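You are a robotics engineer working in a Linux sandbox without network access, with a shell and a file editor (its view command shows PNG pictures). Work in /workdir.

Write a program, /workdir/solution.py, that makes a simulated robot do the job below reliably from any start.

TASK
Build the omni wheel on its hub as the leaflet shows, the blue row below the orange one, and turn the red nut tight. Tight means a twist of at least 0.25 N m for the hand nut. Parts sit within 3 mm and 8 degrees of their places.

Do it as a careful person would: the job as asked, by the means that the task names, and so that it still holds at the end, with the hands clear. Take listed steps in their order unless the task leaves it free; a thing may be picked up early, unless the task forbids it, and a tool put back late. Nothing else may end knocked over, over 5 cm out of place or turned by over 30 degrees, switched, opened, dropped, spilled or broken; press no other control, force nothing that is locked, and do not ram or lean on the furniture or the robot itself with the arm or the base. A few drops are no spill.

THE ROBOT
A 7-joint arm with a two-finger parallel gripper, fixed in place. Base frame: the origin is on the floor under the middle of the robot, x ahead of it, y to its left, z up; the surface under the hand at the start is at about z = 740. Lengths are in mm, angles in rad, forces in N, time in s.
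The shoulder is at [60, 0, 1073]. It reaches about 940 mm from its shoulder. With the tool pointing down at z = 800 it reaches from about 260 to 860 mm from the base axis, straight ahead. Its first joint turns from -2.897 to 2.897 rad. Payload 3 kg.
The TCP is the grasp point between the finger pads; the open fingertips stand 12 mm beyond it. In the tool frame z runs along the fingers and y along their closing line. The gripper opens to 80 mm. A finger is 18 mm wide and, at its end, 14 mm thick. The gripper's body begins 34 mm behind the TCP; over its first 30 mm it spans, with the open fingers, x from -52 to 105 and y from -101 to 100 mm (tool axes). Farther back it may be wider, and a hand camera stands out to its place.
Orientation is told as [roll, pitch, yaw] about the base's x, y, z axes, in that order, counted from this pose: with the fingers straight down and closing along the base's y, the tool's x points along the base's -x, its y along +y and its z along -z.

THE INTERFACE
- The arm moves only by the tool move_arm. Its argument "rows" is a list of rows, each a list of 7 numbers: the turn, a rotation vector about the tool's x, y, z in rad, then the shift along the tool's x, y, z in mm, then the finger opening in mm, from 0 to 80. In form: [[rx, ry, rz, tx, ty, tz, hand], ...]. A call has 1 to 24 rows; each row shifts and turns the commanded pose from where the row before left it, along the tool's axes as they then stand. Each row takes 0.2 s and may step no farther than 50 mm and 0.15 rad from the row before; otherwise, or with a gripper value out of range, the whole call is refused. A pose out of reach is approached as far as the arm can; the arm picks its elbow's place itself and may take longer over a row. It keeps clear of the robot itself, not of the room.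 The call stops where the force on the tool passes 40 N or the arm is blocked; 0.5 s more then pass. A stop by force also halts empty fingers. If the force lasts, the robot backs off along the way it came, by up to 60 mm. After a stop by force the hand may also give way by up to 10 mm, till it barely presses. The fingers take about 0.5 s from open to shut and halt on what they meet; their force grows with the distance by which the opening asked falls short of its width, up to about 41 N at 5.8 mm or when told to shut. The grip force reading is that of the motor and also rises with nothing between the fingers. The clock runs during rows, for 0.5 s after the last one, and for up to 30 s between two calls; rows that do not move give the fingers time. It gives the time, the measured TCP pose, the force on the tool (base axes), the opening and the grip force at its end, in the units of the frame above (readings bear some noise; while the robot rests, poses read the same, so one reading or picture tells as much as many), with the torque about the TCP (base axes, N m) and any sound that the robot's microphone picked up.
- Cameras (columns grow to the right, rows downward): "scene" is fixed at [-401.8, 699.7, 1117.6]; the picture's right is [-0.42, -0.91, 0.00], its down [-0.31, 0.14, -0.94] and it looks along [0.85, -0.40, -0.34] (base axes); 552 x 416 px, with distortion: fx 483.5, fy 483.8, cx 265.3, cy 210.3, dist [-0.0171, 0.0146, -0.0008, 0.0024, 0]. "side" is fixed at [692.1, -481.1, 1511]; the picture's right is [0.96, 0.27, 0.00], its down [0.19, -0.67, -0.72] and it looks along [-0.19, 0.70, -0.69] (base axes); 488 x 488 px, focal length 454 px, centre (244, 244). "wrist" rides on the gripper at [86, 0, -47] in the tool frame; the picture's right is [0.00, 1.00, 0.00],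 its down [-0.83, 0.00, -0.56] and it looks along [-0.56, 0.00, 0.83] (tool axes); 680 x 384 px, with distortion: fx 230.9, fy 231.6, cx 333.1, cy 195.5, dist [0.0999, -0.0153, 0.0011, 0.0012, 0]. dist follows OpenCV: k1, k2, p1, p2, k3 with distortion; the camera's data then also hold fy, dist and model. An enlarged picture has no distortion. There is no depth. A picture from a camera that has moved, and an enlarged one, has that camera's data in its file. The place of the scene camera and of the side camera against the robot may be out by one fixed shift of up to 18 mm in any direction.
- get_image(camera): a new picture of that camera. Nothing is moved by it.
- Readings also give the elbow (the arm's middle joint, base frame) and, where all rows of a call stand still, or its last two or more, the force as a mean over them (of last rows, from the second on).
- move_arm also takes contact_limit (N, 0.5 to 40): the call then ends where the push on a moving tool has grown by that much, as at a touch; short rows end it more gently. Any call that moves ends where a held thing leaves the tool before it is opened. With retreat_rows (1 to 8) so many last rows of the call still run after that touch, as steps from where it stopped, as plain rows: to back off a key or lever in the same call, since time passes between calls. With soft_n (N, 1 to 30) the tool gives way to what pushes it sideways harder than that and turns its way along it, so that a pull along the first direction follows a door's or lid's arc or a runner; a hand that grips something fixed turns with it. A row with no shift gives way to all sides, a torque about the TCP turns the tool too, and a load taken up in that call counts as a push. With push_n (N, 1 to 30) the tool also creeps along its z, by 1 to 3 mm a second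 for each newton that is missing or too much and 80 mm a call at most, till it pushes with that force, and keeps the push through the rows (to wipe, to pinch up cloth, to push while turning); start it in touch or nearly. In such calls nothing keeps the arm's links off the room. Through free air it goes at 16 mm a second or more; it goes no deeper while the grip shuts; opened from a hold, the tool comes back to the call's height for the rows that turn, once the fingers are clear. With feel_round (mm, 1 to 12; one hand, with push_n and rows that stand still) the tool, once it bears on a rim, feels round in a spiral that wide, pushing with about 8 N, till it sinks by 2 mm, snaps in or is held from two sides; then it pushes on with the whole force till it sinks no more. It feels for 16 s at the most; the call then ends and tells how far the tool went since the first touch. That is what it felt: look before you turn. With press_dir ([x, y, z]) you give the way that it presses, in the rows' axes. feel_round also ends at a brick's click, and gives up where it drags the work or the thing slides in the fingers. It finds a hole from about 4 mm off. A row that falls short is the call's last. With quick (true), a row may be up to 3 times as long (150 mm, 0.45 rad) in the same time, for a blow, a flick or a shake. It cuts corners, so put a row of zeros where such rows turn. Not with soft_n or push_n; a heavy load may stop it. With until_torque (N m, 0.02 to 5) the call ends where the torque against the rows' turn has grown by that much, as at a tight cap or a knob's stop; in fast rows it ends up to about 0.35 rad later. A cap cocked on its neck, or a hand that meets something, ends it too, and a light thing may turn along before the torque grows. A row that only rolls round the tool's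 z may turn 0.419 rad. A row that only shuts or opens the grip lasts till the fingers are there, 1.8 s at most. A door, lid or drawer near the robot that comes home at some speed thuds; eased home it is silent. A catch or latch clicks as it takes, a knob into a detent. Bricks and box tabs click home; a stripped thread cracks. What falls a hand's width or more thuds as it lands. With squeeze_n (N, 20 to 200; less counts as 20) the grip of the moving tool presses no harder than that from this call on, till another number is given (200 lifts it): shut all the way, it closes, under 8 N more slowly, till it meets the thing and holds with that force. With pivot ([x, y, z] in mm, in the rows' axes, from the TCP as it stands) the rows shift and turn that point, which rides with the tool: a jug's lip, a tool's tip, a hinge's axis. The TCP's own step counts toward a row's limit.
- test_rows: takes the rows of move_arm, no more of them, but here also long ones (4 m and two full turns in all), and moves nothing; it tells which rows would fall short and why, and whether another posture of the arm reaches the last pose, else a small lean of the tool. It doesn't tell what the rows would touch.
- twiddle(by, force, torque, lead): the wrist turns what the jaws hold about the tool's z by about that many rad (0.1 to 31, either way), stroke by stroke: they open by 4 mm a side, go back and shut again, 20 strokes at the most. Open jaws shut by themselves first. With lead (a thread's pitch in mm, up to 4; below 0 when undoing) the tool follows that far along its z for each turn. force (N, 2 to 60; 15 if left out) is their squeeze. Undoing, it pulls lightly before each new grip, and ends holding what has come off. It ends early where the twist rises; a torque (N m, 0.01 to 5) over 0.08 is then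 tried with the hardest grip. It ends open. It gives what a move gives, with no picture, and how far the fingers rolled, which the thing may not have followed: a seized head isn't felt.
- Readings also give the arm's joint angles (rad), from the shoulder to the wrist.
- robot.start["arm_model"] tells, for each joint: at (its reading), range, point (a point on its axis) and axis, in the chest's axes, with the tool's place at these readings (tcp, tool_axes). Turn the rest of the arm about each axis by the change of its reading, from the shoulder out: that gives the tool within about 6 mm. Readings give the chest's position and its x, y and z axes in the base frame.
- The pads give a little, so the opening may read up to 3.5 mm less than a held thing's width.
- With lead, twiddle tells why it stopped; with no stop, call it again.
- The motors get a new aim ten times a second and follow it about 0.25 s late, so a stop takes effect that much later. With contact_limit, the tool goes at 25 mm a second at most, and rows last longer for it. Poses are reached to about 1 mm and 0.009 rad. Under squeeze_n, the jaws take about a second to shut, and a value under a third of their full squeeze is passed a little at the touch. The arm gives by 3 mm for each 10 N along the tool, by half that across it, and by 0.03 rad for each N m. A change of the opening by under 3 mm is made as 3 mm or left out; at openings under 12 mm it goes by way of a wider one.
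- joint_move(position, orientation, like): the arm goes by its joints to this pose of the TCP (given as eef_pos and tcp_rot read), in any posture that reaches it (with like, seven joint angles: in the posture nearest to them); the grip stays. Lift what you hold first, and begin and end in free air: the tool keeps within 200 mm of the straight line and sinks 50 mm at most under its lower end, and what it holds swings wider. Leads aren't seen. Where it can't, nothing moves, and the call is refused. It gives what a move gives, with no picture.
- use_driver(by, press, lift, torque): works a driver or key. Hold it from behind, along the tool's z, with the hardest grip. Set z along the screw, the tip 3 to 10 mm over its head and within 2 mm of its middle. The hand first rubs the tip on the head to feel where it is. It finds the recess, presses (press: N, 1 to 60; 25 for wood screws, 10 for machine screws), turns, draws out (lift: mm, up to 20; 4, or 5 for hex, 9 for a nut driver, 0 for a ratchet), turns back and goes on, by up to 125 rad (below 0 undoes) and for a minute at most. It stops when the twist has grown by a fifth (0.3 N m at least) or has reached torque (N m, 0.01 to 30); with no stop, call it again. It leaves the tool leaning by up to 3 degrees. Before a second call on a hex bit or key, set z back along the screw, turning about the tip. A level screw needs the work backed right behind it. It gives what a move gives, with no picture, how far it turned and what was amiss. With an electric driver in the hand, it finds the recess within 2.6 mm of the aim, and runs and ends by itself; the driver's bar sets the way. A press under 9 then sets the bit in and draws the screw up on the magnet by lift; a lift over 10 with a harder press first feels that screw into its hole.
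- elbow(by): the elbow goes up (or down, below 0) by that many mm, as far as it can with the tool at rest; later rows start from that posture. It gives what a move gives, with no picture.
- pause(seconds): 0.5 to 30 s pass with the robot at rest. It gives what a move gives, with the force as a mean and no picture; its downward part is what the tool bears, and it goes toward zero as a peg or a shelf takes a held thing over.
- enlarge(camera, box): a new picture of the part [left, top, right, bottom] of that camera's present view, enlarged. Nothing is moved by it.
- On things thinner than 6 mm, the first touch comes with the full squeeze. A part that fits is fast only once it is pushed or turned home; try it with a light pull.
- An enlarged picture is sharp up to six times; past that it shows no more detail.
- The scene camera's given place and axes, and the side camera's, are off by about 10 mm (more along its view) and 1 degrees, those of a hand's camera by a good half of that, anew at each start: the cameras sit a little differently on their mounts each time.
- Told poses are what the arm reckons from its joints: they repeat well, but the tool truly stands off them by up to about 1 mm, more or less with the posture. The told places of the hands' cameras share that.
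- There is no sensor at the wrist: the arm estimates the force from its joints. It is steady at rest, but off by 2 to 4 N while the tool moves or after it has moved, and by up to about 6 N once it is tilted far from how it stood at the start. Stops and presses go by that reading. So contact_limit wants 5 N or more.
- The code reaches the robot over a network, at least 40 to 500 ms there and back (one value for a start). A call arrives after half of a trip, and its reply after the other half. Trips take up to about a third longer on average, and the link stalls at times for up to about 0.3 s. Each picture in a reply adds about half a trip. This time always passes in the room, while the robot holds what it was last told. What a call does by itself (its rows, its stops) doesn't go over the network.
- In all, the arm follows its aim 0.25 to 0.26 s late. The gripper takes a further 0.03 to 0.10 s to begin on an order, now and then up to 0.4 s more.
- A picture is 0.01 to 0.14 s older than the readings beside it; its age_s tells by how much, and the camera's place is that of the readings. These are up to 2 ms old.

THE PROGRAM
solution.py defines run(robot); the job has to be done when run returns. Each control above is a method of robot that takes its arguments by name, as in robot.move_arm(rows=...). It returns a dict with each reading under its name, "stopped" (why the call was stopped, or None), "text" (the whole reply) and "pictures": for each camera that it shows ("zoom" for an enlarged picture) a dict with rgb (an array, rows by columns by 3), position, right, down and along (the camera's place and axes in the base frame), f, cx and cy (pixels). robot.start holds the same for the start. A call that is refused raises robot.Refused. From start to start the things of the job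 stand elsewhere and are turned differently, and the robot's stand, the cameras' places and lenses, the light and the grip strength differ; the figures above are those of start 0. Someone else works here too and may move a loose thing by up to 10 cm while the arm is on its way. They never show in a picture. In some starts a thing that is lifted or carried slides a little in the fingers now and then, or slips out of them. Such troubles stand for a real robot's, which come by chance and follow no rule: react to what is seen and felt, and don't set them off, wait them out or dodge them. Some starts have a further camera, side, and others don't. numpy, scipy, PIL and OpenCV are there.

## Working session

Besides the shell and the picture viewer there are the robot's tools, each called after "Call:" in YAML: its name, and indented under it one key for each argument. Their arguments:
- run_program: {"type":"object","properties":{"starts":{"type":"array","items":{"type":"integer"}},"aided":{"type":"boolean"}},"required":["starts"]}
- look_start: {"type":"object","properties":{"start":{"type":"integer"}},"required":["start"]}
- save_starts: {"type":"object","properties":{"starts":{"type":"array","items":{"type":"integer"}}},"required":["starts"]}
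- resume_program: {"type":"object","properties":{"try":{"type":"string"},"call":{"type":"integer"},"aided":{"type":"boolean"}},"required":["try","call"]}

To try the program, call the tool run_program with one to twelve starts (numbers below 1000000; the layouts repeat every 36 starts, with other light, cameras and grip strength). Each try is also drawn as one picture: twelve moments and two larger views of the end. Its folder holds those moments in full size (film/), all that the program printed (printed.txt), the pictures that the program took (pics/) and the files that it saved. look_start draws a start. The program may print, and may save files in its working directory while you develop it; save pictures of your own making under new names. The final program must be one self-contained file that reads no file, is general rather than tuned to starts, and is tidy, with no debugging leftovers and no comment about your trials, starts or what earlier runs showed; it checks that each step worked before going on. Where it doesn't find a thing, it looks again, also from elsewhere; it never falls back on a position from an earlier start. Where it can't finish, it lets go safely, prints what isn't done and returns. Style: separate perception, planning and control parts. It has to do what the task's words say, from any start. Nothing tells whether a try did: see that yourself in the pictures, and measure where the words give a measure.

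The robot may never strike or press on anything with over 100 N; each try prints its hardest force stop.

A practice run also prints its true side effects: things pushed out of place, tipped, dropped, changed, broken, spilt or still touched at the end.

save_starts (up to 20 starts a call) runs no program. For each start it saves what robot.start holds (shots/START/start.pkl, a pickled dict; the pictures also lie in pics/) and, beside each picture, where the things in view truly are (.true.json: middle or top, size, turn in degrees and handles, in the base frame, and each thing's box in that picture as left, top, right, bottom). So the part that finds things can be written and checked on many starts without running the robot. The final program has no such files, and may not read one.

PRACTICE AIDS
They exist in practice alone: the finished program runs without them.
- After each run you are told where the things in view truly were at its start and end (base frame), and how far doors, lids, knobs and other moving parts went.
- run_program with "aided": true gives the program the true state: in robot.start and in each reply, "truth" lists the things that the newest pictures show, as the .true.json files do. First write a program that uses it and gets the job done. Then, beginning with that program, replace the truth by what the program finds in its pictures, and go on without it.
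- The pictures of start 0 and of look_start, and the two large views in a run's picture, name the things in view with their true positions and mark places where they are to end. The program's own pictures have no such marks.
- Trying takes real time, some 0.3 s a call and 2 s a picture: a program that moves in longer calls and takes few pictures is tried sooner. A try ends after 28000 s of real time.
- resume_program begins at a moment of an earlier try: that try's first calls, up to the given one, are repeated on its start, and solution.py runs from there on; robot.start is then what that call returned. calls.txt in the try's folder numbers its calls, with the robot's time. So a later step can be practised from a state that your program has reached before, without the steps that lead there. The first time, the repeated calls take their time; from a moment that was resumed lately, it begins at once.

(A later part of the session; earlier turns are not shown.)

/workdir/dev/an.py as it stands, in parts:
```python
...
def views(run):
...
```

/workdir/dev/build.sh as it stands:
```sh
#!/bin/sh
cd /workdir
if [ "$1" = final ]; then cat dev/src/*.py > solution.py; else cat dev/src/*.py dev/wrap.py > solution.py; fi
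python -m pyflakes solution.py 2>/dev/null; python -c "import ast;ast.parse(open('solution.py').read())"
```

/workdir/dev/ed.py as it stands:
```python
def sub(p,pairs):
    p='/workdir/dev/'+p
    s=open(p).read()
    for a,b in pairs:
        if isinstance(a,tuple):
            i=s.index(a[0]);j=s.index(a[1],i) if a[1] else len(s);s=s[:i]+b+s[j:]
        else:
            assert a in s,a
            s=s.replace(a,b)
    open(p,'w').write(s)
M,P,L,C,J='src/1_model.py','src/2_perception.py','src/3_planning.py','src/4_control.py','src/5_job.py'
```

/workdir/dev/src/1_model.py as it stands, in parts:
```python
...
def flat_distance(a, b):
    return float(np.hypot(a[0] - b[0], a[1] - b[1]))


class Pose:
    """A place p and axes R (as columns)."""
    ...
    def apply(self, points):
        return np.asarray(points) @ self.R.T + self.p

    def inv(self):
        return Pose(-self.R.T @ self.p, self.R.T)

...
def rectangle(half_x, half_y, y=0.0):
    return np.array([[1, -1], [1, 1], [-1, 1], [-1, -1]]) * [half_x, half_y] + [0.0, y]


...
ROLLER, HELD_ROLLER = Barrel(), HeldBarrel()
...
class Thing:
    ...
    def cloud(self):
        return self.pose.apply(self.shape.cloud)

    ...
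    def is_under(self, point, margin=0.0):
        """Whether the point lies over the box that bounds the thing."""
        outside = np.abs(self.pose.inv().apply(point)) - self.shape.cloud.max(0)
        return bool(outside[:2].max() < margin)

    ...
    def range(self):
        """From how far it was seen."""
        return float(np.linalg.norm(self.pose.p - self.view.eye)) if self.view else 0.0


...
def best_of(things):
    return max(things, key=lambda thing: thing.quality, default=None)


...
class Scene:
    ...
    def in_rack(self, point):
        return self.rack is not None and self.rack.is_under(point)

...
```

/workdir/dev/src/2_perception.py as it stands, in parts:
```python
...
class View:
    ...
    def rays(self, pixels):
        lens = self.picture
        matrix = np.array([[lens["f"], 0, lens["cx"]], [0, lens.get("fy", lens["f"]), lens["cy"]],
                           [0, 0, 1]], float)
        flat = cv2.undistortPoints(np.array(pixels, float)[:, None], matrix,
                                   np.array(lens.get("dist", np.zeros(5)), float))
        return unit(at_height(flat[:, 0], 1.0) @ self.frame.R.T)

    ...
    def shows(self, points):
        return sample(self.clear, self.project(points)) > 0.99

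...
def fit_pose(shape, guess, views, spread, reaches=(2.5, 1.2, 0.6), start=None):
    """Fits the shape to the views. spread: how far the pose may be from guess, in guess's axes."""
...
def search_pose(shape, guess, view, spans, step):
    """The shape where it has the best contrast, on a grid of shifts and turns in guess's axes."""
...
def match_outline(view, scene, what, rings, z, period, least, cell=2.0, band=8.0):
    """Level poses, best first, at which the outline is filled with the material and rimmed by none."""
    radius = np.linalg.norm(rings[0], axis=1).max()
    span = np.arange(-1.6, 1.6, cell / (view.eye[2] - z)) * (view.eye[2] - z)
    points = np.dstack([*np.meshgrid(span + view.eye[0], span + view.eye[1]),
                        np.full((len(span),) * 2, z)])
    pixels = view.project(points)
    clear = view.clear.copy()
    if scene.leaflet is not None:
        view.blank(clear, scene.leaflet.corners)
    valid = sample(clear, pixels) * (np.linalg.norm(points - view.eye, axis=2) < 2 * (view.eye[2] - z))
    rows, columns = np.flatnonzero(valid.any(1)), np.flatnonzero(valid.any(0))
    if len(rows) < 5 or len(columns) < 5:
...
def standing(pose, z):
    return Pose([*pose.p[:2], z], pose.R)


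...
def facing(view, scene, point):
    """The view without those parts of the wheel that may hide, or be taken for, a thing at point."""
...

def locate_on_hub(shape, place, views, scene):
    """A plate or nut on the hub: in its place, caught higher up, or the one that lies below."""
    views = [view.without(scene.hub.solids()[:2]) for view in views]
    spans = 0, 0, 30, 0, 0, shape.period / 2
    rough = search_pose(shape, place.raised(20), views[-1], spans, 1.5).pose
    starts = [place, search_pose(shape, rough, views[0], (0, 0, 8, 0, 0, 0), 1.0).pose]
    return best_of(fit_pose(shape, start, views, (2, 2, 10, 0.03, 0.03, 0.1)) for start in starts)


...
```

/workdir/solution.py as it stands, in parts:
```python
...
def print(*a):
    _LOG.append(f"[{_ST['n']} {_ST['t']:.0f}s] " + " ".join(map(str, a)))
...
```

```bash
cd /workdir && sh dev/build.sh final && awk 'length>100{print FILENAME":"FNR": "$0}' dev/src/*.py | cut -d/ -f3- ; python - <<'E'
import ast,re,collections
s=open('/workdir/solution.py').read();t=ast.parse(s)
names=collections.Counter(re.findall(r'[A-Za-z_]\w*',s))
for n in ast.walk(t):
    if isinstance(n,(ast.FunctionDef,ast.ClassDef)) and names[n.name]<2: print('unused',n.name)
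    if isinstance(n,ast.Name) and isinstance(n.ctx,ast.Store) and names[n.id]<2: print('unused var',n.id)
    if isinstance(n,ast.alias) and names[(n.asname or n.name).split('.')[-1]]<2: print('import',n.name)
    if isinstance(n,ast.FunctionDef):
        used={x.id for x in ast.walk(n) if isinstance(x,ast.Name) and isinstance(x.ctx,ast.Load)}
        for a in n.args.args:
            if a.arg not in used and a.arg not in('self','cls'): print('unused arg',n.name,a.arg)
        for x in ast.walk(n):
            if isinstance(x,ast.Name) and isinstance(x.ctx,ast.Store) and x.id not in used and x.id!='_': print('unused local',n.name,x.id)
E
```

```text
1_model.py:259:     """A carrier or cover. Its x axis runs through a gap; hole_phase is where its hole has a flat."""
2_perception.py:294:     """Exact sightings of one plate by an uncalibrated camera, from pairs of rough plate and view."""
2_perception.py:336:     """Level poses, best first, at which the outline is filled with the material and rimmed by none."""
2_perception.py:345:     valid = sample(clear, pixels) * (np.linalg.norm(points - view.eye, axis=2) < 2 * (view.eye[2] - z))
2_perception.py:389:     if any(fixture is not None and flat_distance(thing.pose.p, fixture.pose.p) < fixture.shape.radius
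2_perception.py:510:             least = 0.82 if scene.base.is_under(pose.p, 10) else 0.6 if scene.in_rack(pose.p) else 0.74
2_perception.py:537:     """A roller in any pose: fitted to the first view, and moved along its sight to suit the rest."""
2_perception.py:541:     rough = best_of(search_pose(ROLLER, Pose(pose.p + depth * sight, pose.R), views[-1], [0] * 6, 3.0)
2_perception.py:554:     """The view without those parts of the wheel that may hide, or be taken for, a thing at point."""
2_perception.py:587:             open_view = low if known.pose.p[2] < scene.table + 30 else facing(view, scene, known.pose.p)
2_perception.py:622:     """Whether the view shows the carrier tipped toward the point, as by a pin that missed its slot."""
2_perception.py:623:     found = fit_pose(carrier.shape, carrier.pose, [view], (1, 1, 5, 0.1, 0.1, 0.04), (4, 2.5, 1.2, 0.6))
2_perception.py:665:              for score, pose in match_outline(view, scene, "charcoal", rings, scene.table + 6, np.pi,
2_perception.py:680:              for score, pose in match_outline(view, scene, "grey", [rectangle(97, 97)], scene.table + 8,
2_perception.py:699:     if rack and np.linalg.norm(rack.pose.p - view.eye) < 320 and view.shows(rack.cloud()).mean() > 0.7:
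2_perception.py:713:         marks, codes = sift.detectAndCompute(grey, cv2.resize(np.uint8(view.clear), None, fx=2, fy=2))
2_perception.py:715:             features.append((view.eye, view.rays([np.array(m.pt) / 2 - 0.25 for m in marks]), codes))
2_perception.py:734:     paper = max(0.03, np.percentile(inner, 60)) if len(inner) else 0.1   # it is bluer than the table
3_planning.py:90:         """From 0 to 1, how much is in the way of a look from eye at a small thing round the point."""
3_planning.py:167:     for (turn, skew, width), flip, pitch, roll, (back, aside, depth_cost), spare in itertools.product(
3_planning.py:168:             kinds, (0, 180), both_ways(0, 10, 20, 30, 38, 45), both_ways(0, 8, 15, 22), depths, (12, 5)):
3_planning.py:175:             grasp = Grasp(hand.along(x=aside, z=-back), width + spare, width, final, skew and not turn)
3_planning.py:210:     """Shifts that bring the thing up: straight, or drawn out from under the wheel. None if caught."""
3_planning.py:224:     states = itertools.chain(((tool.along(z=-back), grasp.opening) for back in (0, 12, 28, APPROACH)),
3_planning.py:270:         if free > 8 and all(flat_distance(spot, other) > 2.5 * shape.radius for other in scene.taken):
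3_planning.py:298:                            for lean in (0, 6, 12, 17, 20, 24, 28) for flip in (0, np.pi)], extra_cost)
3_planning.py:311:                            for turn in np.arange(0, 2 * np.pi - 0.01, held.shape.period)], extra_cost)
3_planning.py:325:     """The pose, moved toward or away from the robot till the arm is neither folded nor stretched."""
3_planning.py:358:         hidden = room.hides(eased.apply(mount.p), point) * (point[2] < scene.table + FLANGE_HEIGHT - 5)
3_planning.py:388:     hull, hub = ConvexHull(np.array(scene.landmarks)[:, :2]), standing(scene.hub.pose, scene.table).p
3_planning.py:394:         looks.append((hub + rot("z", yaw) @ [-50, 0, 0], leaning(hub, yaw, -0.3 if scene.mounted else 0)))
3_planning.py:404:     count = int(max(1, np.ceil(np.linalg.norm(b.p - a.p) / step), np.ceil(np.linalg.norm(vector) / turn)))
3_planning.py:412:     leans = [Pose(R=rot("z", -bearing(pose.p) - twist) @ pose.R) for pose, twist in zip((a, b), twists)]
3_planning.py:425:     """The tool's pose at these joint angles, by the model of the arm that the robot tells at the start."""
3_planning.py:426:     model, pose = start["arm_model"], Pose(start["chest position"], np.transpose(start["chest axes"]))
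3_planning.py:434:     """Joint angles that lead to the plain posture high over the bench, or None if no way is clear."""
3_planning.py:441:         if all(tool.p[2] > here.p[2] - 30 and room.slack(tool, opening, load, 15.0) > 14 for tool in tools):
3_planning.py:447:     """Waypoints from start to goal: up, across as low as is clear, and down. None if all is blocked."""
3_planning.py:451:     for wanted, height in itertools.product((14.0, 5.0), (0, 75, 105, 135, 170, 220, 280, 350, 420)):
4_control.py:39:         """Whether the wrist or the shoulder has flipped over, which costs the arm much of its reach."""
4_control.py:45:         return [[*map(float, to_rotvec(step.R)), *map(float, step.p), self.opening] for step in steps]
4_control.py:48:         """Takes the pose that was read for the commanded one, where they differ by more than noise."""
4_control.py:93:                 self.reading = self.robot.joint_move(position=pose.p.tolist(), orientation=turn.tolist(),
4_control.py:135:         return View(self.camera, self.robot.get_image(camera="wrist")["pictures"]["wrist"], self.gap)
5_job.py:9:     return np.vstack([thing.cloud() + margin * offset for offset in np.vstack([np.eye(3), -np.eye(3)])])
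5_job.py:47:             path = plan_unwinding(self.scene, arm.robot.start, arm.reading["joint angles"], arm.gap, load)
5_job.py:154:                     hub.pose = Pose.level(*(hub.pose.p + other.pose.p) / 2, hub.pose.yaw + turned / 2)
5_job.py:177:         """Looks at the thing twice on the way in, grasps and lifts it. Gives False if it is gone."""
5_job.py:334:     """The pose in the tool's frame; a roller, being round, is taken to have its top toward the hand."""
5_job.py:410:         """Brings the held part just over the hub's top. Gives its pose on the hub and that height."""
5_job.py:572:                 np.linalg.norm(thing.pose.p - other.pose.p) < 20 for other in [*strays, *self.row.values()])]
5_job.py:573:             self.scene.loose[:] = [thing for thing in self.scene.loose if thing not in known] + strays
5_job.py:619:         """Turns the nut with the full grip to twice the twist asked for. Gives whether it got there."""
unused __matmul__
```

```bash
cd /workdir && sed -n '250,313p;374,596p' dev/src/2_perception.py
```

```text
def has_slots(thing):
    """Whether a plate is darker where a carrier has its slots than on the top beside them."""
    def brightness(spot):
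        points = thing.pose.apply(at_height(np.vstack(
            [turn_outline(np.array([spot, (spot[0], -spot[1])]), k * SECTOR) for k in range(6)]),
            thing.shape.height))
        values = sample(thing.view.channel("bright", 0.7), thing.view.project(points))
        return np.where(thing.view.shows(points), values, np.nan)

    ratios = brightness((SLOT_RADIUS, 23.5)) / brightness((63.0, 30.0))
    ratios = ratios[np.isfinite(ratios)]
    return len(ratios) > 0 and np.median(np.abs(np.log(ratios))) > 0.13


def calibrate(camera, sightings, table):
    """Sets the camera's error so that the sightings agree on one plate on the table. Gives that."""
    sets = []
    for thing in sightings:
        match = match_edges(thing.shape, thing.pose, thing.view, 0.6)
        good = np.abs(match.misses(thing.pose)) < max(0.45, match.pixel)
        sets.append((thing.view.told, match.points[good], match.normals[good] @ thing.view.frame.R))

    def unpack(x):
        axes = rot("z", x[9]) @ from_rotvec([*x[10:], 0])
        return Pose(x[:3], from_rotvec(x[3:6])), Pose(x[6:9], axes)

    def misses(x):
        error, pose = unpack(x)
        seen = [(((told @ error).inv() @ pose).apply(points) * normals).sum(1)
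                * np.sqrt(10 / len(points)) / 0.3 for told, points, normals in sets]
        priors = [x[:3] / 10, x[3:6] / 0.02, x[10:] / 0.002, (x[8:9] - table) / 0.02]
        return np.concatenate(seen + priors)

    first = sightings[0]
    start = np.r_[np.zeros(6), first.pose.p, first.pose.yaw, 0, 0]
    camera.error, pose = unpack(least_squares(misses, start, x_scale="jac").x)
    for thing in sightings:
        thing.view.refresh()
        thing.become(fit_pose(thing.shape, pose, [thing.view], (3, 3, 3, 0.02, 0.02, 0.05)))
    return Thing(first.shape, pose, view=first.view)


def sight_plate(closeups):
    """Exact sightings of one plate by an uncalibrated camera, from pairs of rough plate and view."""
    colour, spread = closeups[0][0].shape.shade, (15, 15, 15, 0.02, 0.02, 0.2)
    fits = {CARRIER[colour]: [], COVER[colour]: []}
    for (rough, view), shape in itertools.product(closeups, fits):
        turns = np.round((closeups[0][0].pose.yaw - rough.pose.yaw) / SECTOR)
        guess = rough.pose.turned("z", turns * SECTOR)
        start = search_pose(shape, guess, view, (18, 18, 24, 0, 0, 0.08), 3.0).pose
        fits[shape].append(fit_pose(shape, guess, [view], spread, (4, 2.5, 1.2, 0.6), start))
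    slotted = np.mean([has_slots(thing) for thing in fits[CARRIER[colour]]]) > 0.5
    return [thing for thing in fits[(CARRIER if slotted else COVER)[colour]] if thing.quality > 0.5]


def table_colour(views, plates):
    """The median colour of the table round the plates."""
    colours = []
    for view, thing in itertools.product(views, plates):
        ring = thing.pose.apply(at_height(regular(40, PLATE_RADIUS + 30), 0.0))
        colours += list(sample(view.picture["rgb"], view.project(ring))[view.shows(ring)])
    return np.median(colours, 0)

def distinct(things, distance):
    """The best of each group of things that lie within distance of each other."""
    kept = []
    for thing in sorted(things, key=lambda thing: -thing.quality):
        if all(flat_distance(thing.pose.p, other.pose.p) > distance for other in kept):
            kept.append(thing)
    return kept


def standing(pose, z):
    return Pose([*pose.p[:2], z], pose.R)


def is_on_bench(thing, scene):
    """Whether the table, or the rack or the hub's base on it, shows round the thing."""
    if any(fixture is not None and flat_distance(thing.pose.p, fixture.pose.p) < fixture.shape.radius
           for fixture in (scene.rack, scene.base)):
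        return True
    ring = thing.pose.p + at_height(regular(36, thing.shape.radius + 15), -thing.shape.rest)
    colours = sample(thing.view.colour, thing.view.project(ring)) + 0.02
    table = (np.ptp(np.log(colours), axis=1) < 0.16) & (colours.mean(1) > 0.4)
    return table.mean() > 0.3 and 150 < flat_distance(thing.pose.p, SHOULDER) < 1050


def spot_plates(view, scene, colour):
    """The plates of one colour that lie on the table, roughly, and all taken for covers."""
    shape = COVER[colour]
    return [Thing(shape, standing(pose, scene.table), score, view)
            for score, pose in match_outline(view, scene, colour, shape.rings, scene.table + 9,
                                             SECTOR, 0.45, cell=3.0, band=14.0)]


def plates_in(views, scene):
    return distinct([plate for view in views for colour in COVER
                     for plate in spot_plates(view, scene, colour)], 60)


def identify_plate(rough):
    """The plate exactly, as a carrier or a cover."""
    view, colour = rough.view, rough.shape.shade
    fits = [locate_flat(Thing(kind[colour], rough.pose), [view], 7.0) for kind in (CARRIER, COVER)]
    return fits[0] if has_slots(fits[0]) else fits[1]


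def locate_flat(thing, views, span=0.0):
    """A plate's or nut's exact pose. It is taken to lie flat unless the views show otherwise."""
    shape, guess = thing.shape, thing.pose
    spans = span, span, 0, 0, 0, span / shape.radius
    start = search_pose(shape, guess, views[0], spans, 1.5).pose
    found = fit_pose(shape, guess, views, on_table(lift=0.5 * len(views)), start=start)
    if found.quality < 0.6:
        tilted = fit_pose(shape, guess, views, (10, 10, 8, 0.1, 0.1, 0.3), (5, 3, 2, 1, 0.6), start)
        found = tilted if tilted.quality > found.quality + 0.2 else found
    return found


def spot_nuts(view, scene):
    matches = match_outline(view, scene, "red", NUT.rings[:1], scene.table + 12, 0.1, 0.5)
    return [locate_flat(Thing(NUT, standing(pose, scene.floor(pose.p))), [view], 6.0)
            for _, pose in matches]


def seek_roller(view, centres, span, tilts=(0.0,)):
    """The likeliest rough poses of a roller within span of one of the centres, the best first."""
    guesses = [Pose(centre, rot("z", yaw) @ rot("y", tilt))
               for centre in centres for yaw in np.arange(12) * np.pi / 12 for tilt in tilts]
    found = [search_pose(ROLLER, guess, view, (span, span, 0, 0, 0, 0), 2.0) for guess in guesses]
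    found.sort(key=lambda thing: -thing.quality)
    return [thing.pose for thing in found[:1 + len(tilts)] if thing.quality > 0.18]


def first_good(fits, enough=0.85):
    """The first fit of this quality, or else the best."""
    tried = []
    for thing in fits:
        tried.append(thing)
        if thing.quality > enough:
            break
    return best_of(tried)


def behind_rails(view, scene, point):
    """The view without those rails of the rack that stand between the eye and the point."""
    if scene.rack is None or flat_distance(point, scene.rack.pose.p) > 160:
        return view
    near, far = scene.rack.pose.inv().apply([view.eye, point])[:, 1]
    return view.without(rail for rail, y in zip(scene.rack.solids(), RAIL_PLACES)
                        if (near - y) * (far - y) < 0 and abs(far - y) < 45)


def locate_roller(guess, views, scene):
    """A roller's exact pose. It is taken to lie on the floor unless the views show otherwise."""
    views = [behind_rails(view, scene, guess.p) for view in views]
    best = fit_pose(ROLLER, upright(guess), views, ANY_ROLLER_POSE, (4, 2.5, 1.2, 0.6))
    sight, fits = best.pose.p - views[-1].eye, []
    for floor in scene.table + np.array([0.0, RACK_FLOOR, BASE_FLOOR]):
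        drop = floor + ROLLER.rest - best.pose.p[2]
        level = Pose.level(*(best.pose.p + sight * drop / sight[2]), best.pose.yaw)
        if abs(drop) < max(16, 0.09 * np.linalg.norm(sight)) and scene.floor(level.p) == floor:
            fits.append(fit_pose(ROLLER, level, views, (10, 10, 0.1, 0.01, 0.01, 0.3)))
    lying = best_of(fits)
    if lying and (lying.pose.p[2] > best.pose.p[2] or lying.quality > best.quality - 0.12):
        best = replace(lying, quality=max(lying.quality, best.quality))
    return replace(best, pose=upright(best.pose))


def is_black(roller):
    """Whether the side of its barrel that faces the camera shows nothing bright."""
    view, skin = roller.view, ROLLER.skin[::3]
    sight = unit(roller.pose.inv().apply(view.eye) * [0, 1, 1])
    points = roller.pose.apply(skin[(skin @ sight > 8) & (np.abs(skin[:, 0]) < 14)])
    light = sample(view.channel("bright", 0.7), view.project(points)) * view.shows(points)
    return np.percentile(light, 97) < 0.4


def pin_pairs(view, scene, fixture):
    """Rough poses of rollers on the rack or the base, where their pins show better than they do."""
    x, y = (np.arange(-half, half) for half in fixture.shape.cloud.max(0)[:2] + 26)
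    level = standing(fixture.pose, scene.floor(fixture.pose.p) + ROLLER.rest)
    points = level.apply(np.dstack([*np.meshgrid(x, y), np.zeros((len(y), len(x)))]))
    light = -sample(view.channel("dark", 0.6), view.project(points))
    ring = cv2.circle(np.zeros((13, 13), np.uint8), (6, 6), 6, 1)
    glint = (light - cv2.dilate(light, ring)) * view.shows(points)
    pins = points[(glint > 0.06) & (glint == cv2.dilate(glint, np.ones((7, 7))))]
    pairs = [Pose.level(*(a + b) / 2, np.arctan2(b[1] - a[1], b[0] - a[0]))
             for a, b in itertools.combinations(pins, 2) if 40 < np.linalg.norm(b - a) < 52]
    return [pose for pose in pairs if is_black(Thing(ROLLER, pose, view=view))]


def spot_rollers(view, scene, farthest):
    """By their outline, which must fit best on the dark base, or by their pins."""
    guesses = []
    for _, pose in match_outline(view, scene, "black", ROLLER.rings, scene.table + 12, np.pi, 0.3,
                                 cell=3.0, band=6.0):
        rough = Thing(ROLLER, standing(pose, scene.floor(pose.p) + ROLLER.rest), view=view)
        if rough.range < farthest + 20 and is_on_bench(rough, scene):
            least = 0.82 if scene.base.is_under(pose.p, 10) else 0.6 if scene.in_rack(pose.p) else 0.74
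            clear = behind_rails(view, scene, pose.p)
            guesses += [(guess, least) for guess in seek_roller(clear, [rough.pose.p], 14.0)[:1]]
    for fixture in filter(None, (scene.rack, scene.base)):
        if np.linalg.norm(fixture.pose.p - view.eye) < 450:
            guesses += [(guess, 0.55) for guess in pin_pairs(view, scene, fixture)]
    fits = [(locate_roller(guess, [view], scene), least) for guess, least in guesses]
    return distinct([fit for fit, least in fits if fit.quality > least and is_black(fit)], 15)


def spot_strays(views, scene, level, free_seats):
    """Rollers that lie on the wheel, whose top is at this level, or hang from it."""
    seated = [thing for thing in scene.mounted if thing.shape is ROLLER]
    views = [view.without(scene.hub.solids()[:2]) for view in views]
    bare = views[0].without(solids_of(seated))
    found = [fit_in_depth(seat, views) for seat in free_seats]
    for _, pose in match_outline(bare, scene, "black", ROLLER.rings, level, np.pi, 0.25, band=6.0):
        if flat_distance(pose.p, scene.hub.pose.p) < PLATE_RADIUS + 25:
            sight = (pose.p - bare.eye) / (pose.p - bare.eye)[2]
            guesses = seek_roller(bare, [pose.p + rise * sight for rise in (8, -8)], 12.0,
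                                  both_ways(0, 0.45, 0.9))
            found += [fit_in_depth(guess, views) for guess in guesses]
    return distinct([thing for thing in found if thing.quality > 0.5 and all(
        np.linalg.norm(thing.pose.p - other.pose.p) > 15 for other in seated)], 15)


def fit_in_depth(guess, views):
    """A roller in any pose: fitted to the first view, and moved along its sight to suit the rest."""
    spread = 10, 10, 10, 0.01, 0.3, 0.3
    pose = fit_pose(ROLLER, guess, views[:1], spread, (4, 2.5, 1.2)).pose
    sight = unit(pose.p - views[0].eye)
    rough = best_of(search_pose(ROLLER, Pose(pose.p + depth * sight, pose.R), views[-1], [0] * 6, 3.0)
                    for depth in range(-15, 16, 3))
    found = fit_pose(ROLLER, rough.pose, views, spread, (4, 2.5, 1.2, 0.6))
    return replace(found, pose=upright(found.pose))


def locate(thing, views, scene):
    if thing.shape is ROLLER:
        return locate_roller(thing.pose, views, scene)
    return locate_flat(thing, views)


def facing(view, scene, point):
    """The view without those parts of the wheel that may hide, or be taken for, a thing at point."""
    if scene.hub is None:
        return view
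    above = [thing for thing in scene.mounted if thing.shape is ROLLER
             or thing.pose.p[2] > point[2]]
    hub = scene.hub.solids()
    return view.without(solids_of(above) + (hub if point[2] < scene.hub.pose.p[2] else hub[:2]))


def lines_up(sighting, thing):
    """Whether the sighting may be of the thing, for one view tells little of depth."""
    off, sight = thing.pose.p - sighting.pose.p, unit(sighting.pose.p - sighting.view.eye)
    return (sighting.shape is thing.shape and np.linalg.norm(off) < 45
            and np.linalg.norm(np.cross(off, sight)) < 8)


def update_scene(scene, view, farthest=400.0):
    """Enters the loose things that the view shows, and strikes out those that are gone."""
    low = facing(view, scene, scene.table * UP)
    follow_rack(scene, low)
    seen = spot_rollers(low, scene, farthest) + spot_nuts(low, scene)
    seen += [identify_plate(rough) for colour in COVER for rough in spot_plates(low, scene, colour)
             if rough.range < farthest]
    seen = [thing for thing in seen if thing.range < farthest and thing.quality > 0.55
            and is_on_bench(thing, scene)]
    for known in list(scene.loose):
        twins = [thing for thing in seen if thing.shape.shade == known.shape.shade
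                 and flat_distance(thing.pose.p, known.pose.p) < max(16, 0.6 * known.shape.radius)]
        seen = [thing for thing in seen if thing not in twins]
        distance = np.linalg.norm(known.pose.p - view.eye)
        if twins and (distance < 300 or distance < known.range):
            known.become(twins[0])
        elif not twins and distance < 330:
            open_view = low if known.pose.p[2] < scene.table + 30 else facing(view, scene, known.pose.p)
            if open_view.shows(known.cloud()).mean() > 0.6:
                again = locate(known, [open_view], scene)
                if again.quality < 0.5 or np.linalg.norm(again.pose.p - known.pose.p) > 12:
                    scene.loose.remove(known)
                else:
                    known.become(again)
    for thing in sorted(seen, key=lambda thing: 0.02 * thing.pose.p[2] - thing.quality):
        if not any(lines_up(thing, other) for other in scene.loose):
            scene.loose.append(thing)
```

```bash
cd /workdir && sed -n '660,690p;704,770p' dev/src/2_perception.py
```

```text
# ---- The fixtures: the hub in its base, the rack and the leaflet ----

def spot_base(views, scene):
    rings = HUB_BASE.rings + [regular(12, 26.0)]
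    found = [Thing(HUB_BASE, standing(pose, scene.table), score, view) for view in views
             for score, pose in match_outline(view, scene, "charcoal", rings, scene.table + 6, np.pi,
                                              0.55, cell=3.0, band=15.0)]
    return best_of(found)


def locate_hub(base, view):
    """The hub, by the hexagon of its flange."""
    guess = base.pose.raised(FLANGE_HEIGHT)
    start = search_pose(HUB, guess, view, (5, 5, 0, 0, 0, SECTOR / 2), 1.0).pose
    view = view.without(Thing(HUB, start).solids()[:2])
    return fit_pose(HUB, guess, [view], on_table(lift=0.05, turn=1.0), (1.5, 0.8, 0.6), start)


def spot_rack(views, scene):
    found = [(score, view, standing(pose, scene.table)) for view in views
             for score, pose in match_outline(view, scene, "grey", [rectangle(97, 97)], scene.table + 8,
                                              np.pi / 2, 0.45, cell=4.0, band=25.0)]
    if not found:
        return None
    _, view, pose = max(found, key=lambda entry: entry[0])
    return best_of(locate_rack(pose.turned("z", turn), view, 10.0) for turn in (0, np.pi / 2))


def locate_rack(guess, view, span):
    """The rails tell how the rack lies across them, and its tray's ends how it lies along them."""
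    start = search_pose(RACK, guess, view, (0, span, 0, 0, 0, span / 100), 1.5).pose
            rack.become(found)


def print_points(views, table, leeway):
    """Points above the table, found as marks that look the same in two of the views."""
    sift, features, points = cv2.SIFT_create(contrastThreshold=0.02), [], []
    for view in views:
        grey = cv2.resize(cv2.cvtColor(view.picture["rgb"], cv2.COLOR_RGB2GRAY), None, fx=2, fy=2,
                          interpolation=cv2.INTER_CUBIC)
        marks, codes = sift.detectAndCompute(grey, cv2.resize(np.uint8(view.clear), None, fx=2, fy=2))
        if len(marks) > 1:
            features.append((view.eye, view.rays([np.array(m.pt) / 2 - 0.25 for m in marks]), codes))
    for (eye_a, rays_a, codes_a), (eye_b, rays_b, codes_b) in itertools.combinations(features, 2):
        for best, second in cv2.BFMatcher().knnMatch(codes_a, codes_b, k=2):
            a, b = rays_a[best.queryIdx], rays_b[best.trainIdx]
            if best.distance < 0.8 * second.distance and a @ b < 0.985:
                s, t = np.linalg.lstsq(np.c_[a, -b], eye_b - eye_a, rcond=None)[0]
                if min(s, t) > 150 and np.linalg.norm(eye_a + s * a - eye_b - t * b) < leeway:
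                    points.append((eye_a + s * a + eye_b + t * b) / 2)
    return np.array([p for p in points if table + 25 < p[2] < table + 300]).reshape(-1, 3)


def leaflet_edge(views, foot, across, slope, printed):
    """How far across from foot the leaflet begins. printed: how far across marks were found."""
    marks = np.arange(-LEAFLET_WIDTH, LEAFLET_WIDTH, 4.0)
    band = foot + marks[:, None, None] * across + np.arange(10, 100, 6)[:, None] * slope
    r, _, b = np.moveaxis([sample(view.colour, view.project(band)) + 0.02 for view in views], -1, 0)
    tint, shown = (b - r) / (b + r), np.array([view.shows(band) for view in views])
    first, last = np.percentile(printed, [5, 95])
    inner = tint[shown & ((marks > first) & (marks < last))[:, None]]
    paper = max(0.03, np.percentile(inner, 60)) if len(inner) else 0.1   # it is bluer than the table
    board = np.where(tint < -0.15, 1, 2 * ramp(tint, 0.25 * paper, 0.75 * paper) - 1) * shown
    scores = np.convolve(board.mean((0, 2)), np.ones(int(LEAFLET_WIDTH / 4)), "valid")
    lefts = marks[:len(scores)]
    left_out = np.maximum(lefts - first, 0) + np.maximum(last - lefts - LEAFLET_WIDTH, 0)
    return lefts[np.argmax(scores - left_out)]


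def find_leaflet(views, table, leeway):
    """The leaning leaflet with the room behind it; leeway is how far the views may disagree."""
    points = print_points(views, table, leeway)
    if len(points) < 12:
        return None
    triples = points[np.random.default_rng(0).integers(len(points), size=(1500, 3))]
    normals = unit(np.cross(triples[:, 1] - triples[:, 0], triples[:, 2] - triples[:, 0]))
    near = np.abs(normals @ points.T - (normals * triples[:, 0]).sum(1)[:, None]) < leeway
    near &= np.abs(np.abs(normals[:, 2:]) - 0.5) < 0.25
    board = points[near[np.argmax(near.sum(1))]]
    if len(board) < 12:
        return None
    middle = board.mean(0)
    normal = np.linalg.svd(board - middle, full_matrices=False)[2][2]
    across = unit(np.cross(UP, normal))
    slope = np.cross(normal, across)
    slope /= slope[2]
    foot = middle - slope * (middle[2] - table)
    left = leaflet_edge(views, foot, across, slope, (board - foot) @ across)
    profile = [foot, foot + slope * LEAFLET_HEIGHT, foot + slope * LEAFLET_HEIGHT * [1.1, 1.1, 0]]
    return Solid(np.array([corner + end * across for corner in profile
                           for end in (left - 2 * leeway, left + LEAFLET_WIDTH + 2 * leeway)]))
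```

```bash
cd /workdir && cp -r dev/src dev/src_bak28 && python - <<'E'
import sys;sys.path.insert(0,'dev')
from ed import *
sub(M,[('"""A carrier or cover. Its x axis runs through a gap; hole_phase is where its hole has a flat."""','"""A carrier or cover. Its x runs through a gap; at hole_phase its hole has a flat."""')])
sub(P,[('"""Exact sightings of one plate by an uncalibrated camera, from pairs of rough plate and view."""','"""Exact sightings of one plate before calibration, from pairs of rough plate and view."""'),
('"""Level poses, best first, at which the outline is filled with the material and rimmed by none."""','"""Level poses, best first, at which the material fills the outline and not its rim."""'),
('''    span = np.arange(-1.6, 1.6, cell / (view.eye[2] - z)) * (view.eye[2] - z)
''','''    height = view.eye[2] - z
    span = np.arange(-1.6, 1.6, cell / height) * height
'''),
('axis=2) < 2 * (view.eye[2] - z))','axis=2) < 2 * height)'),
('''    if any(fixture is not None and flat_distance(thing.pose.p, fixture.pose.p) < fixture.shape.radius
           for fixture in (scene.rack, scene.base)):''','''    if any(flat_distance(thing.pose.p, fixture.pose.p) < fixture.shape.radius
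           for fixture in filter(None, (scene.rack, scene.base))):'''),
('''            least = 0.82 if scene.base.is_under(pose.p, 10) else 0.6 if scene.in_rack(pose.p) else 0.74
''','''            on_base = scene.base.is_under(pose.p, 10)
            least = 0.82 if on_base else 0.6 if scene.in_rack(pose.p) else 0.74
'''),
('"""A roller in any pose: fitted to the first view, and moved along its sight to suit the rest."""','"""A roller in any pose: fitted to the first view, then moved in depth to suit the rest."""'),
('''    rough = best_of(search_pose(ROLLER, Pose(pose.p + depth * sight, pose.R), views[-1], [0] * 6, 3.0)
                    for depth in range(-15, 16, 3))
''','''    guesses = [Pose(pose.p + depth * sight, pose.R) for depth in range(-15, 16, 3)]
    rough = best_of(search_pose(ROLLER, guess, views[-1], [0] * 6, 3.0) for guess in guesses)
'''),
('"""The view without those parts of the wheel that may hide, or be taken for, a thing at point."""','"""The view without the parts of the wheel that may hide, or pass for, a thing at point."""'),
('''            open_view = low if known.pose.p[2] < scene.table + 30 else facing(view, scene, known.pose.p)
''','''            is_low = known.pose.p[2] < scene.table + 30
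            open_view = low if is_low else facing(view, scene, known.pose.p)
'''),
(('    """Whether the view shows the carrier tipped toward','\n\n\ndef locate_on_hub'),'''    """Whether the view shows the carrier tipped down at the point."""
    spread = 1, 1, 5, 0.1, 0.1, 0.04
    found = fit_pose(carrier.shape, carrier.pose, [view], spread, (4, 2.5, 1.2, 0.6))
    moved = (found.pose @ carrier.pose.inv()).apply(point) - point
    return found.quality < 0.4 or moved[2] < -1.6'''),
('''             for score, pose in match_outline(view, scene, "charcoal", rings, scene.table + 6, np.pi,
                                              0.55, cell=3.0, band=15.0)]''','''             for score, pose in match_outline(view, scene, "charcoal", rings, scene.table + 6,
                                              np.pi, 0.55, cell=3.0, band=15.0)]'''),
('''    found = [(score, view, standing(pose, scene.table)) for view in views
             for score, pose in match_outline(view, scene, "grey", [rectangle(97, 97)], scene.table + 8,
                                              np.pi / 2, 0.45, cell=4.0, band=25.0)]''','''    rings = [rectangle(97, 97)]
    found = [(score, view, standing(pose, scene.table)) for view in views
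             for score, pose in match_outline(view, scene, "grey", rings, scene.table + 8,
                                              np.pi / 2, 0.45, cell=4.0, band=25.0)]'''),
('''    if rack and np.linalg.norm(rack.pose.p - view.eye) < 320 and view.shows(rack.cloud()).mean() > 0.7:
''','''    if (rack and np.linalg.norm(rack.pose.p - view.eye) < 320
            and view.shows(rack.cloud()).mean() > 0.7):
'''),
('''        marks, codes = sift.detectAndCompute(grey, cv2.resize(np.uint8(view.clear), None, fx=2, fy=2))
        if len(marks) > 1:
            features.append((view.eye, view.rays([np.array(m.pt) / 2 - 0.25 for m in marks]), codes))
''','''        mask = cv2.resize(np.uint8(view.clear), None, fx=2, fy=2)
        marks, codes = sift.detectAndCompute(grey, mask)
        if len(marks) > 1:
            pixels = [np.array(mark.pt) / 2 - 0.25 for mark in marks]
            features.append((view.eye, view.rays(pixels), codes))
'''),
('else 0.1   # it is bluer than the table','else 0.1    # bluer than the table'),
])
E
sed -n '1,9p;31,66p;113,137p;205,253p;322,470p' dev/src/3_planning.py
```

```text
# ======================================================================================
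# Planning: where the hand can be, how it grasps and places, and the ways in between
# ======================================================================================

APPROACH = 45.0     # how far behind a grasp the hand stops for a last look
ROLLER_GAP = 20.0   # what the finger gap reads on a roller
EYE = 86.0, 0.0, -47.0  # about where the camera is, in the tool's frame
@dataclass
class Posture:
    """The arm behind a pose of the tool, with its elbow up."""
    stretch: float      # from the shoulder to the wrist
    bend: float         # of the wrist
    twist: float        # of the last joint, from the middle of its range
    spine: np.ndarray   # points along the wrist and the forearm

    @classmethod
    def behind(cls, tool):
        x, y, z = tool.R.T
        flange = tool.p - WRIST_BACK * z - SHOULDER
        outward = unit(flange * [1, 1, 0])
        side = unit(outward - (outward @ z) * z)
        wrist = flange - WRIST_OFFSET * side
        stretch = np.linalg.norm(wrist)
        cosine = (UPPER_ARM ** 2 + stretch ** 2 - FOREARM ** 2) / (2 * UPPER_ARM * stretch)
        rise = np.arctan2(wrist[2], wrist @ outward) + np.arccos(np.clip(cosine, -1, 1))
        elbow = UPPER_ARM * (np.cos(rise) * outward + np.sin(rise) * UP)
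        bend = (np.arctan2((wrist - elbow) @ outward, elbow[2] - wrist[2]) - 0.21
                - np.arctan2(z @ outward, -z[2]))
        spine = np.vstack([flange + 60 * z, flange, np.linspace(wrist, elbow, 9)]) + SHOULDER
        return cls(stretch, bend, wrap(np.arctan2(-side @ y, -side @ x) - np.pi / 4), spine)

    @property
    def strain(self):
        """0 where the arm is at ease, 1 at a limit, and infinite past it."""
        ease = min((718 - self.stretch) / 25, (self.stretch - 170) / 50,
                   (2.78 - abs(self.twist)) / 0.4, (self.bend + 0.62) / 0.2)
        straight = 0.3 * float(ramp(self.bend, 0.3, 0.0))   # a straight wrist may flip over
        return max(straight, 1 - ease) if ease >= 0 else np.inf


def strain(tool):
    return Posture.behind(tool).strain

def cheapest_first(options, extra_cost):
    """Yields the options, given as sorted (cost, option), by their cost with extra_cost added."""
    waiting = []
    for order, (cost, option) in enumerate(options):
        while waiting and waiting[0][0] <= cost:
            yield heapq.heappop(waiting)[2]
        total = cost + extra_cost(option)
        if np.isfinite(total):
            heapq.heappush(waiting, (total, order, option))
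    while waiting:
        yield heapq.heappop(waiting)[2]


def by_cost(options):
    return sorted(options, key=lambda pair: pair[0])


def tightness(slack):
    return np.inf if slack < 0.4 else 2.0 * (3.0 - min(slack, 3.0)) ** 2


def turning(tool, present):
    """A small cost for the turn that the wrist has to make."""
    return 0.1 * abs(Posture.behind(tool).twist - Posture.behind(present).twist)

    return by_cost(roller_grasps() if shape is ROLLER else
                   nut_grasps() if shape is NUT else plate_grasps(shape))


def plan_lift(scene, room, thing):
    """Shifts that bring the thing up: straight, or drawn out from under the wheel. None if caught."""
    cloud, outward = thing.cloud(), unit((thing.pose.p - scene.hub.pose.p) * [1, 1, 0])
    for out in (0, 10, 20, 35, 50):
        shifts = [2 * UP + part * out * outward for part in (0.5, 1) if out]
        shifts += [up * UP + out * outward for up in (15, 30, APPROACH)]
        if room.clearance(np.vstack([cloud + shift for shift in shifts]), 1.0) > -2.5:
            return shifts
    return None


def grasp_cost(room, thing, grasp, lift):
    """What reach and room add to a grasp's cost: on the way in, shut, and lifting."""
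    tool = thing.pose @ grasp.hand
    cost, slack = 4 * strain(tool), 3.0
    states = itertools.chain(((tool.along(z=-back), grasp.opening) for back in (0, 12, 28, APPROACH)),
                             ((Pose(tool.p + shift, tool.R), grasp.width) for shift in (0, *lift)))
    for pose, opening in states:
        if np.isinf(cost + tightness(slack)):
            return np.inf
        slack = min(slack, room.slack(pose, opening))
    return max(cost, 4 * strain(tool.along(z=-APPROACH))) + tightness(slack)


def plan_grasps(scene, thing, present, extra=(), final_only=False):
    """The grasps that the thing can be picked up with, best first."""
    room = Room(scene, thing, extra)
    lift = plan_lift(scene, room, thing)
    railed = scene.in_rack(thing.pose.p)
    options = ((cost, grasp) for cost, grasp in grasps_of(thing.shape)
               if lift and (grasp.final or not final_only) and not (railed and grasp.swings))

    def extra_cost(grasp):
        tool = thing.pose @ grasp.hand
        hidden = room.hides(tool.along(z=-APPROACH).apply(EYE), thing.pose.p)
        return grasp_cost(room, thing, grasp, lift) + turning(tool, present) + 4 * hidden

    return cheapest_first(options, extra_cost)


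def is_handy(scene, thing, present, extra=()):
    """Whether the thing can be picked up with a final grasp."""
    return next(plan_grasps(scene, thing, present, extra, final_only=True), None) is not None


# ---- Looks and ways ----

def at_ease(tool):
    """The pose, moved toward or away from the robot till the arm is neither folded nor stretched."""
    outward = unit((tool.p - SHOULDER) * [1, 1, 0])
    for _ in range(40):
        arm = Posture.behind(tool)
        step = -5 if arm.stretch > 705 else 5 if arm.stretch < 215 or arm.bend < -0.5 else 0
        if step == 0:
            break
        tool = Pose(tool.p + step * outward, tool.R)
    return tool


def bearing(point):
    return float(np.arctan2(point[1] - SHOULDER[1], point[0] - SHOULDER[0]))


def looking_at(mount, point, axes, distance):
    """The tool's pose that shows the point a little above the picture's middle, off the fingers."""
    sight = axes @ mount.R @ [0, -np.sin(0.17), np.cos(0.17)]
    return Pose(point - distance * sight - axes @ mount.p, axes)


def plan_looks(scene, mount, point, distance, like):
    """Poses that show the point from this distance, with the tool turned as nearly as like is."""
    room = Room(scene)
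    options = [like.R] + [leaning(point, bearing(point) + turn * np.pi / 4, pitch).R
                          for turn in range(-2, 5) for pitch in (0, 0.4, -0.3)]
    options = by_cost([(np.linalg.norm(to_rotvec(axes @ like.R.T)),
                        looking_at(mount, point, axes, distance)) for axes in options])

    def extra_cost(tool):
        eased = at_ease(tool)
        if np.isinf(strain(eased)) or room.slack(eased, 80, enough=16) <= 15:
            return np.inf
        hidden = room.hides(eased.apply(mount.p), point) * (point[2] < scene.table + FLANGE_HEIGHT - 5)
        return flat_distance(tool.p, eased.p) / 60 + 2 * strain(eased) + 3 * hidden

    return map(at_ease, cheapest_first(options, extra_cost))


def survey_poses(table, bearings):
    """High over the bench and above all that stands on it."""
    return [leaning(SHOULDER * [1, 1, 0] + rot("z", angle) @ [430, 0, table + 410], angle, 0.25)
            for angle in bearings]


def plan_calibration(scene, plates, high, low):
    """A plate that stands free, and upright poses over it: at two heights, each way round."""
    def preference(plate):
        return abs(flat_distance(plate.pose.p, SHOULDER) - 480) - 300 * plate.quality

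    room, turns = Room(scene), ((-0.7, 2.3), (0.0, 3.0), (-1.4, 1.6), (0.0, 1.8), (-1.0, 0.8))
    for plate, (first, second) in itertools.product(sorted(plates, key=preference), turns):
        spot = standing(plate.pose, scene.table).p
        poses = [leaning(spot + height * UP, bearing(spot) + turn)
                 for height, turn in ((high, first), (high, second), (low, second), (low, first))]
        if all(strain(pose) < 0.5 and room.slack(pose, 80, enough=25) > 20
               for pose in poses + [poses[-1].raised(-40)]):
            return plate, poses
    return None, []


def plan_search(scene, near):
    """Points to look at, with the tool's lean for each: all over the table and round the hub."""
    hull, hub = ConvexHull(np.array(scene.landmarks)[:, :2]), standing(scene.hub.pose, scene.table).p
    points = [SHOULDER * [1, 1, 0] + rot("z", angle) @ [radius, 0, scene.table]
              for radius in (330, 560, 790) for angle in np.arange(-1.6, 2.2, 240 / radius)]
    looks = [(p, leaning(p, bearing(p), 0.3)) for p in points
             if (hull.equations @ [p[0], p[1], 1]).max() < 140]
    for yaw in bearing(hub) + np.arange(-2, 4) * SECTOR:
        looks.append((hub + rot("z", yaw) @ [-50, 0, 0], leaning(hub, yaw, -0.3 if scene.mounted else 0)))
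    for corner in scene.rack.pose.apply(at_height(rectangle(50, 50), 0.0)) if scene.rack else ():
        looks.append((corner, leaning(corner, bearing(corner), 0.3)))
    looks.sort(key=lambda look: flat_distance(look[0], near))
    return [(near, leaning(near, bearing(near), 0.3))] + looks


def between(a, b, step, turn):
    """Poses on the straight way from a to b, no more than step and turn apart; b is the last."""
    vector = to_rotvec(a.R.T @ b.R)
    count = int(max(1, np.ceil(np.linalg.norm(b.p - a.p) / step), np.ceil(np.linalg.norm(vector) / turn)))
    return [Pose(a.p + (b.p - a.p) * t, a.R @ from_rotvec(vector * t))
            for t in np.arange(1, count + 1) / count]


def sweep(a, b):
    """Waypoints from a to b that keep the arm at ease and the last joint within its range."""
    twists = [Posture.behind(pose).twist for pose in (a, b)]
    leans = [Pose(R=rot("z", -bearing(pose.p) - twist) @ pose.R) for pose, twist in zip((a, b), twists)]
    turn = bearing(b.p) + twists[1] - bearing(a.p) - twists[0]
    count = int(max(1, np.ceil(np.linalg.norm(b.p - a.p) / 140), np.ceil(abs(turn) / 0.55)))
    change = to_rotvec(leans[0].R.T @ leans[1].R)
    poses = []
    for t in np.arange(1, count) / count:
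        p = a.p + (b.p - a.p) * t
        yaw = bearing(p) + twists[0] + (twists[1] - twists[0]) * t
        poses.append(at_ease(Pose(p, rot("z", yaw) @ leans[0].R @ from_rotvec(change * t))))
    return poses + [b]


def tool_by_joints(start, angles):
    """The tool's pose at these joint angles, by the model of the arm that the robot tells at the start."""
    model, pose = start["arm_model"], Pose(start["chest position"], np.transpose(start["chest axes"]))
    for angle, at, point, axis in zip(angles, model["at"], model["point"], model["axis"]):
        turn = from_rotvec(unit(np.array(axis)) * (angle - at))
        pose = pose @ Pose(point - turn @ point, turn)
    return pose @ Pose(model["tcp"], np.transpose(model["tool_axes"]))


def plan_unwinding(scene, start, angles, opening, load):
    """Joint angles that lead to the plain posture high over the bench, or None if no way is clear."""
    room, here = Room(scene), tool_by_joints(start, angles)
    twist = np.clip(angles[4] + angles[6], -2.8, 1.3)
    for aside, shoulder, elbow in itertools.product((0, 0.4, -0.4), (-0.3, -0.7), (2.3, 2.0, 2.6)):
        plain = [bearing(here.p) + aside, shoulder, 0, elbow, 0, np.pi - shoulder - elbow, twist]
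        path = np.linspace(angles, plain, 31)
        tools = [tool_by_joints(start, q) for q in path[1:]]
        if all(tool.p[2] > here.p[2] - 30 and room.slack(tool, opening, load, 15.0) > 14 for tool in tools):
            return path[6::6]
    return None


def plan_route(scene, start, goal, opening, load=None):
    """Waypoints from start to goal: up, across as low as is clear, and down. None if all is blocked."""
    room = Room(scene)
    slack = functools.partial(room.slack, opening=opening, load=load, enough=15.0)
    at_ends = min(slack(start), slack(goal), 3.0) - 1.0
    for wanted, height in itertools.product((14.0, 5.0), (0, 75, 105, 135, 170, 220, 280, 350, 420)):
        a, b = (pose if pose.p[2] >= scene.table + height else
                at_ease(pose.raised(scene.table + height - pose.p[2])) for pose in (start, goal))
        across = sweep(a, b)
        crossing = [pose for c, d in zip([a] + across, across) for pose in between(c, d, 20, 0.15)]
        upright_parts = between(start, a, 15, 1) + between(b, goal, 15, 1)
        high_enough = min(a.p[2], b.p[2]) > scene.table + 50
        if high_enough and all(slack(pose) > wanted for pose in crossing) and all(
                slack(pose) > at_ends for pose in upright_parts):
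            return [a] * (a is not start) + across + [goal] * (b is not goal)
    return None
```

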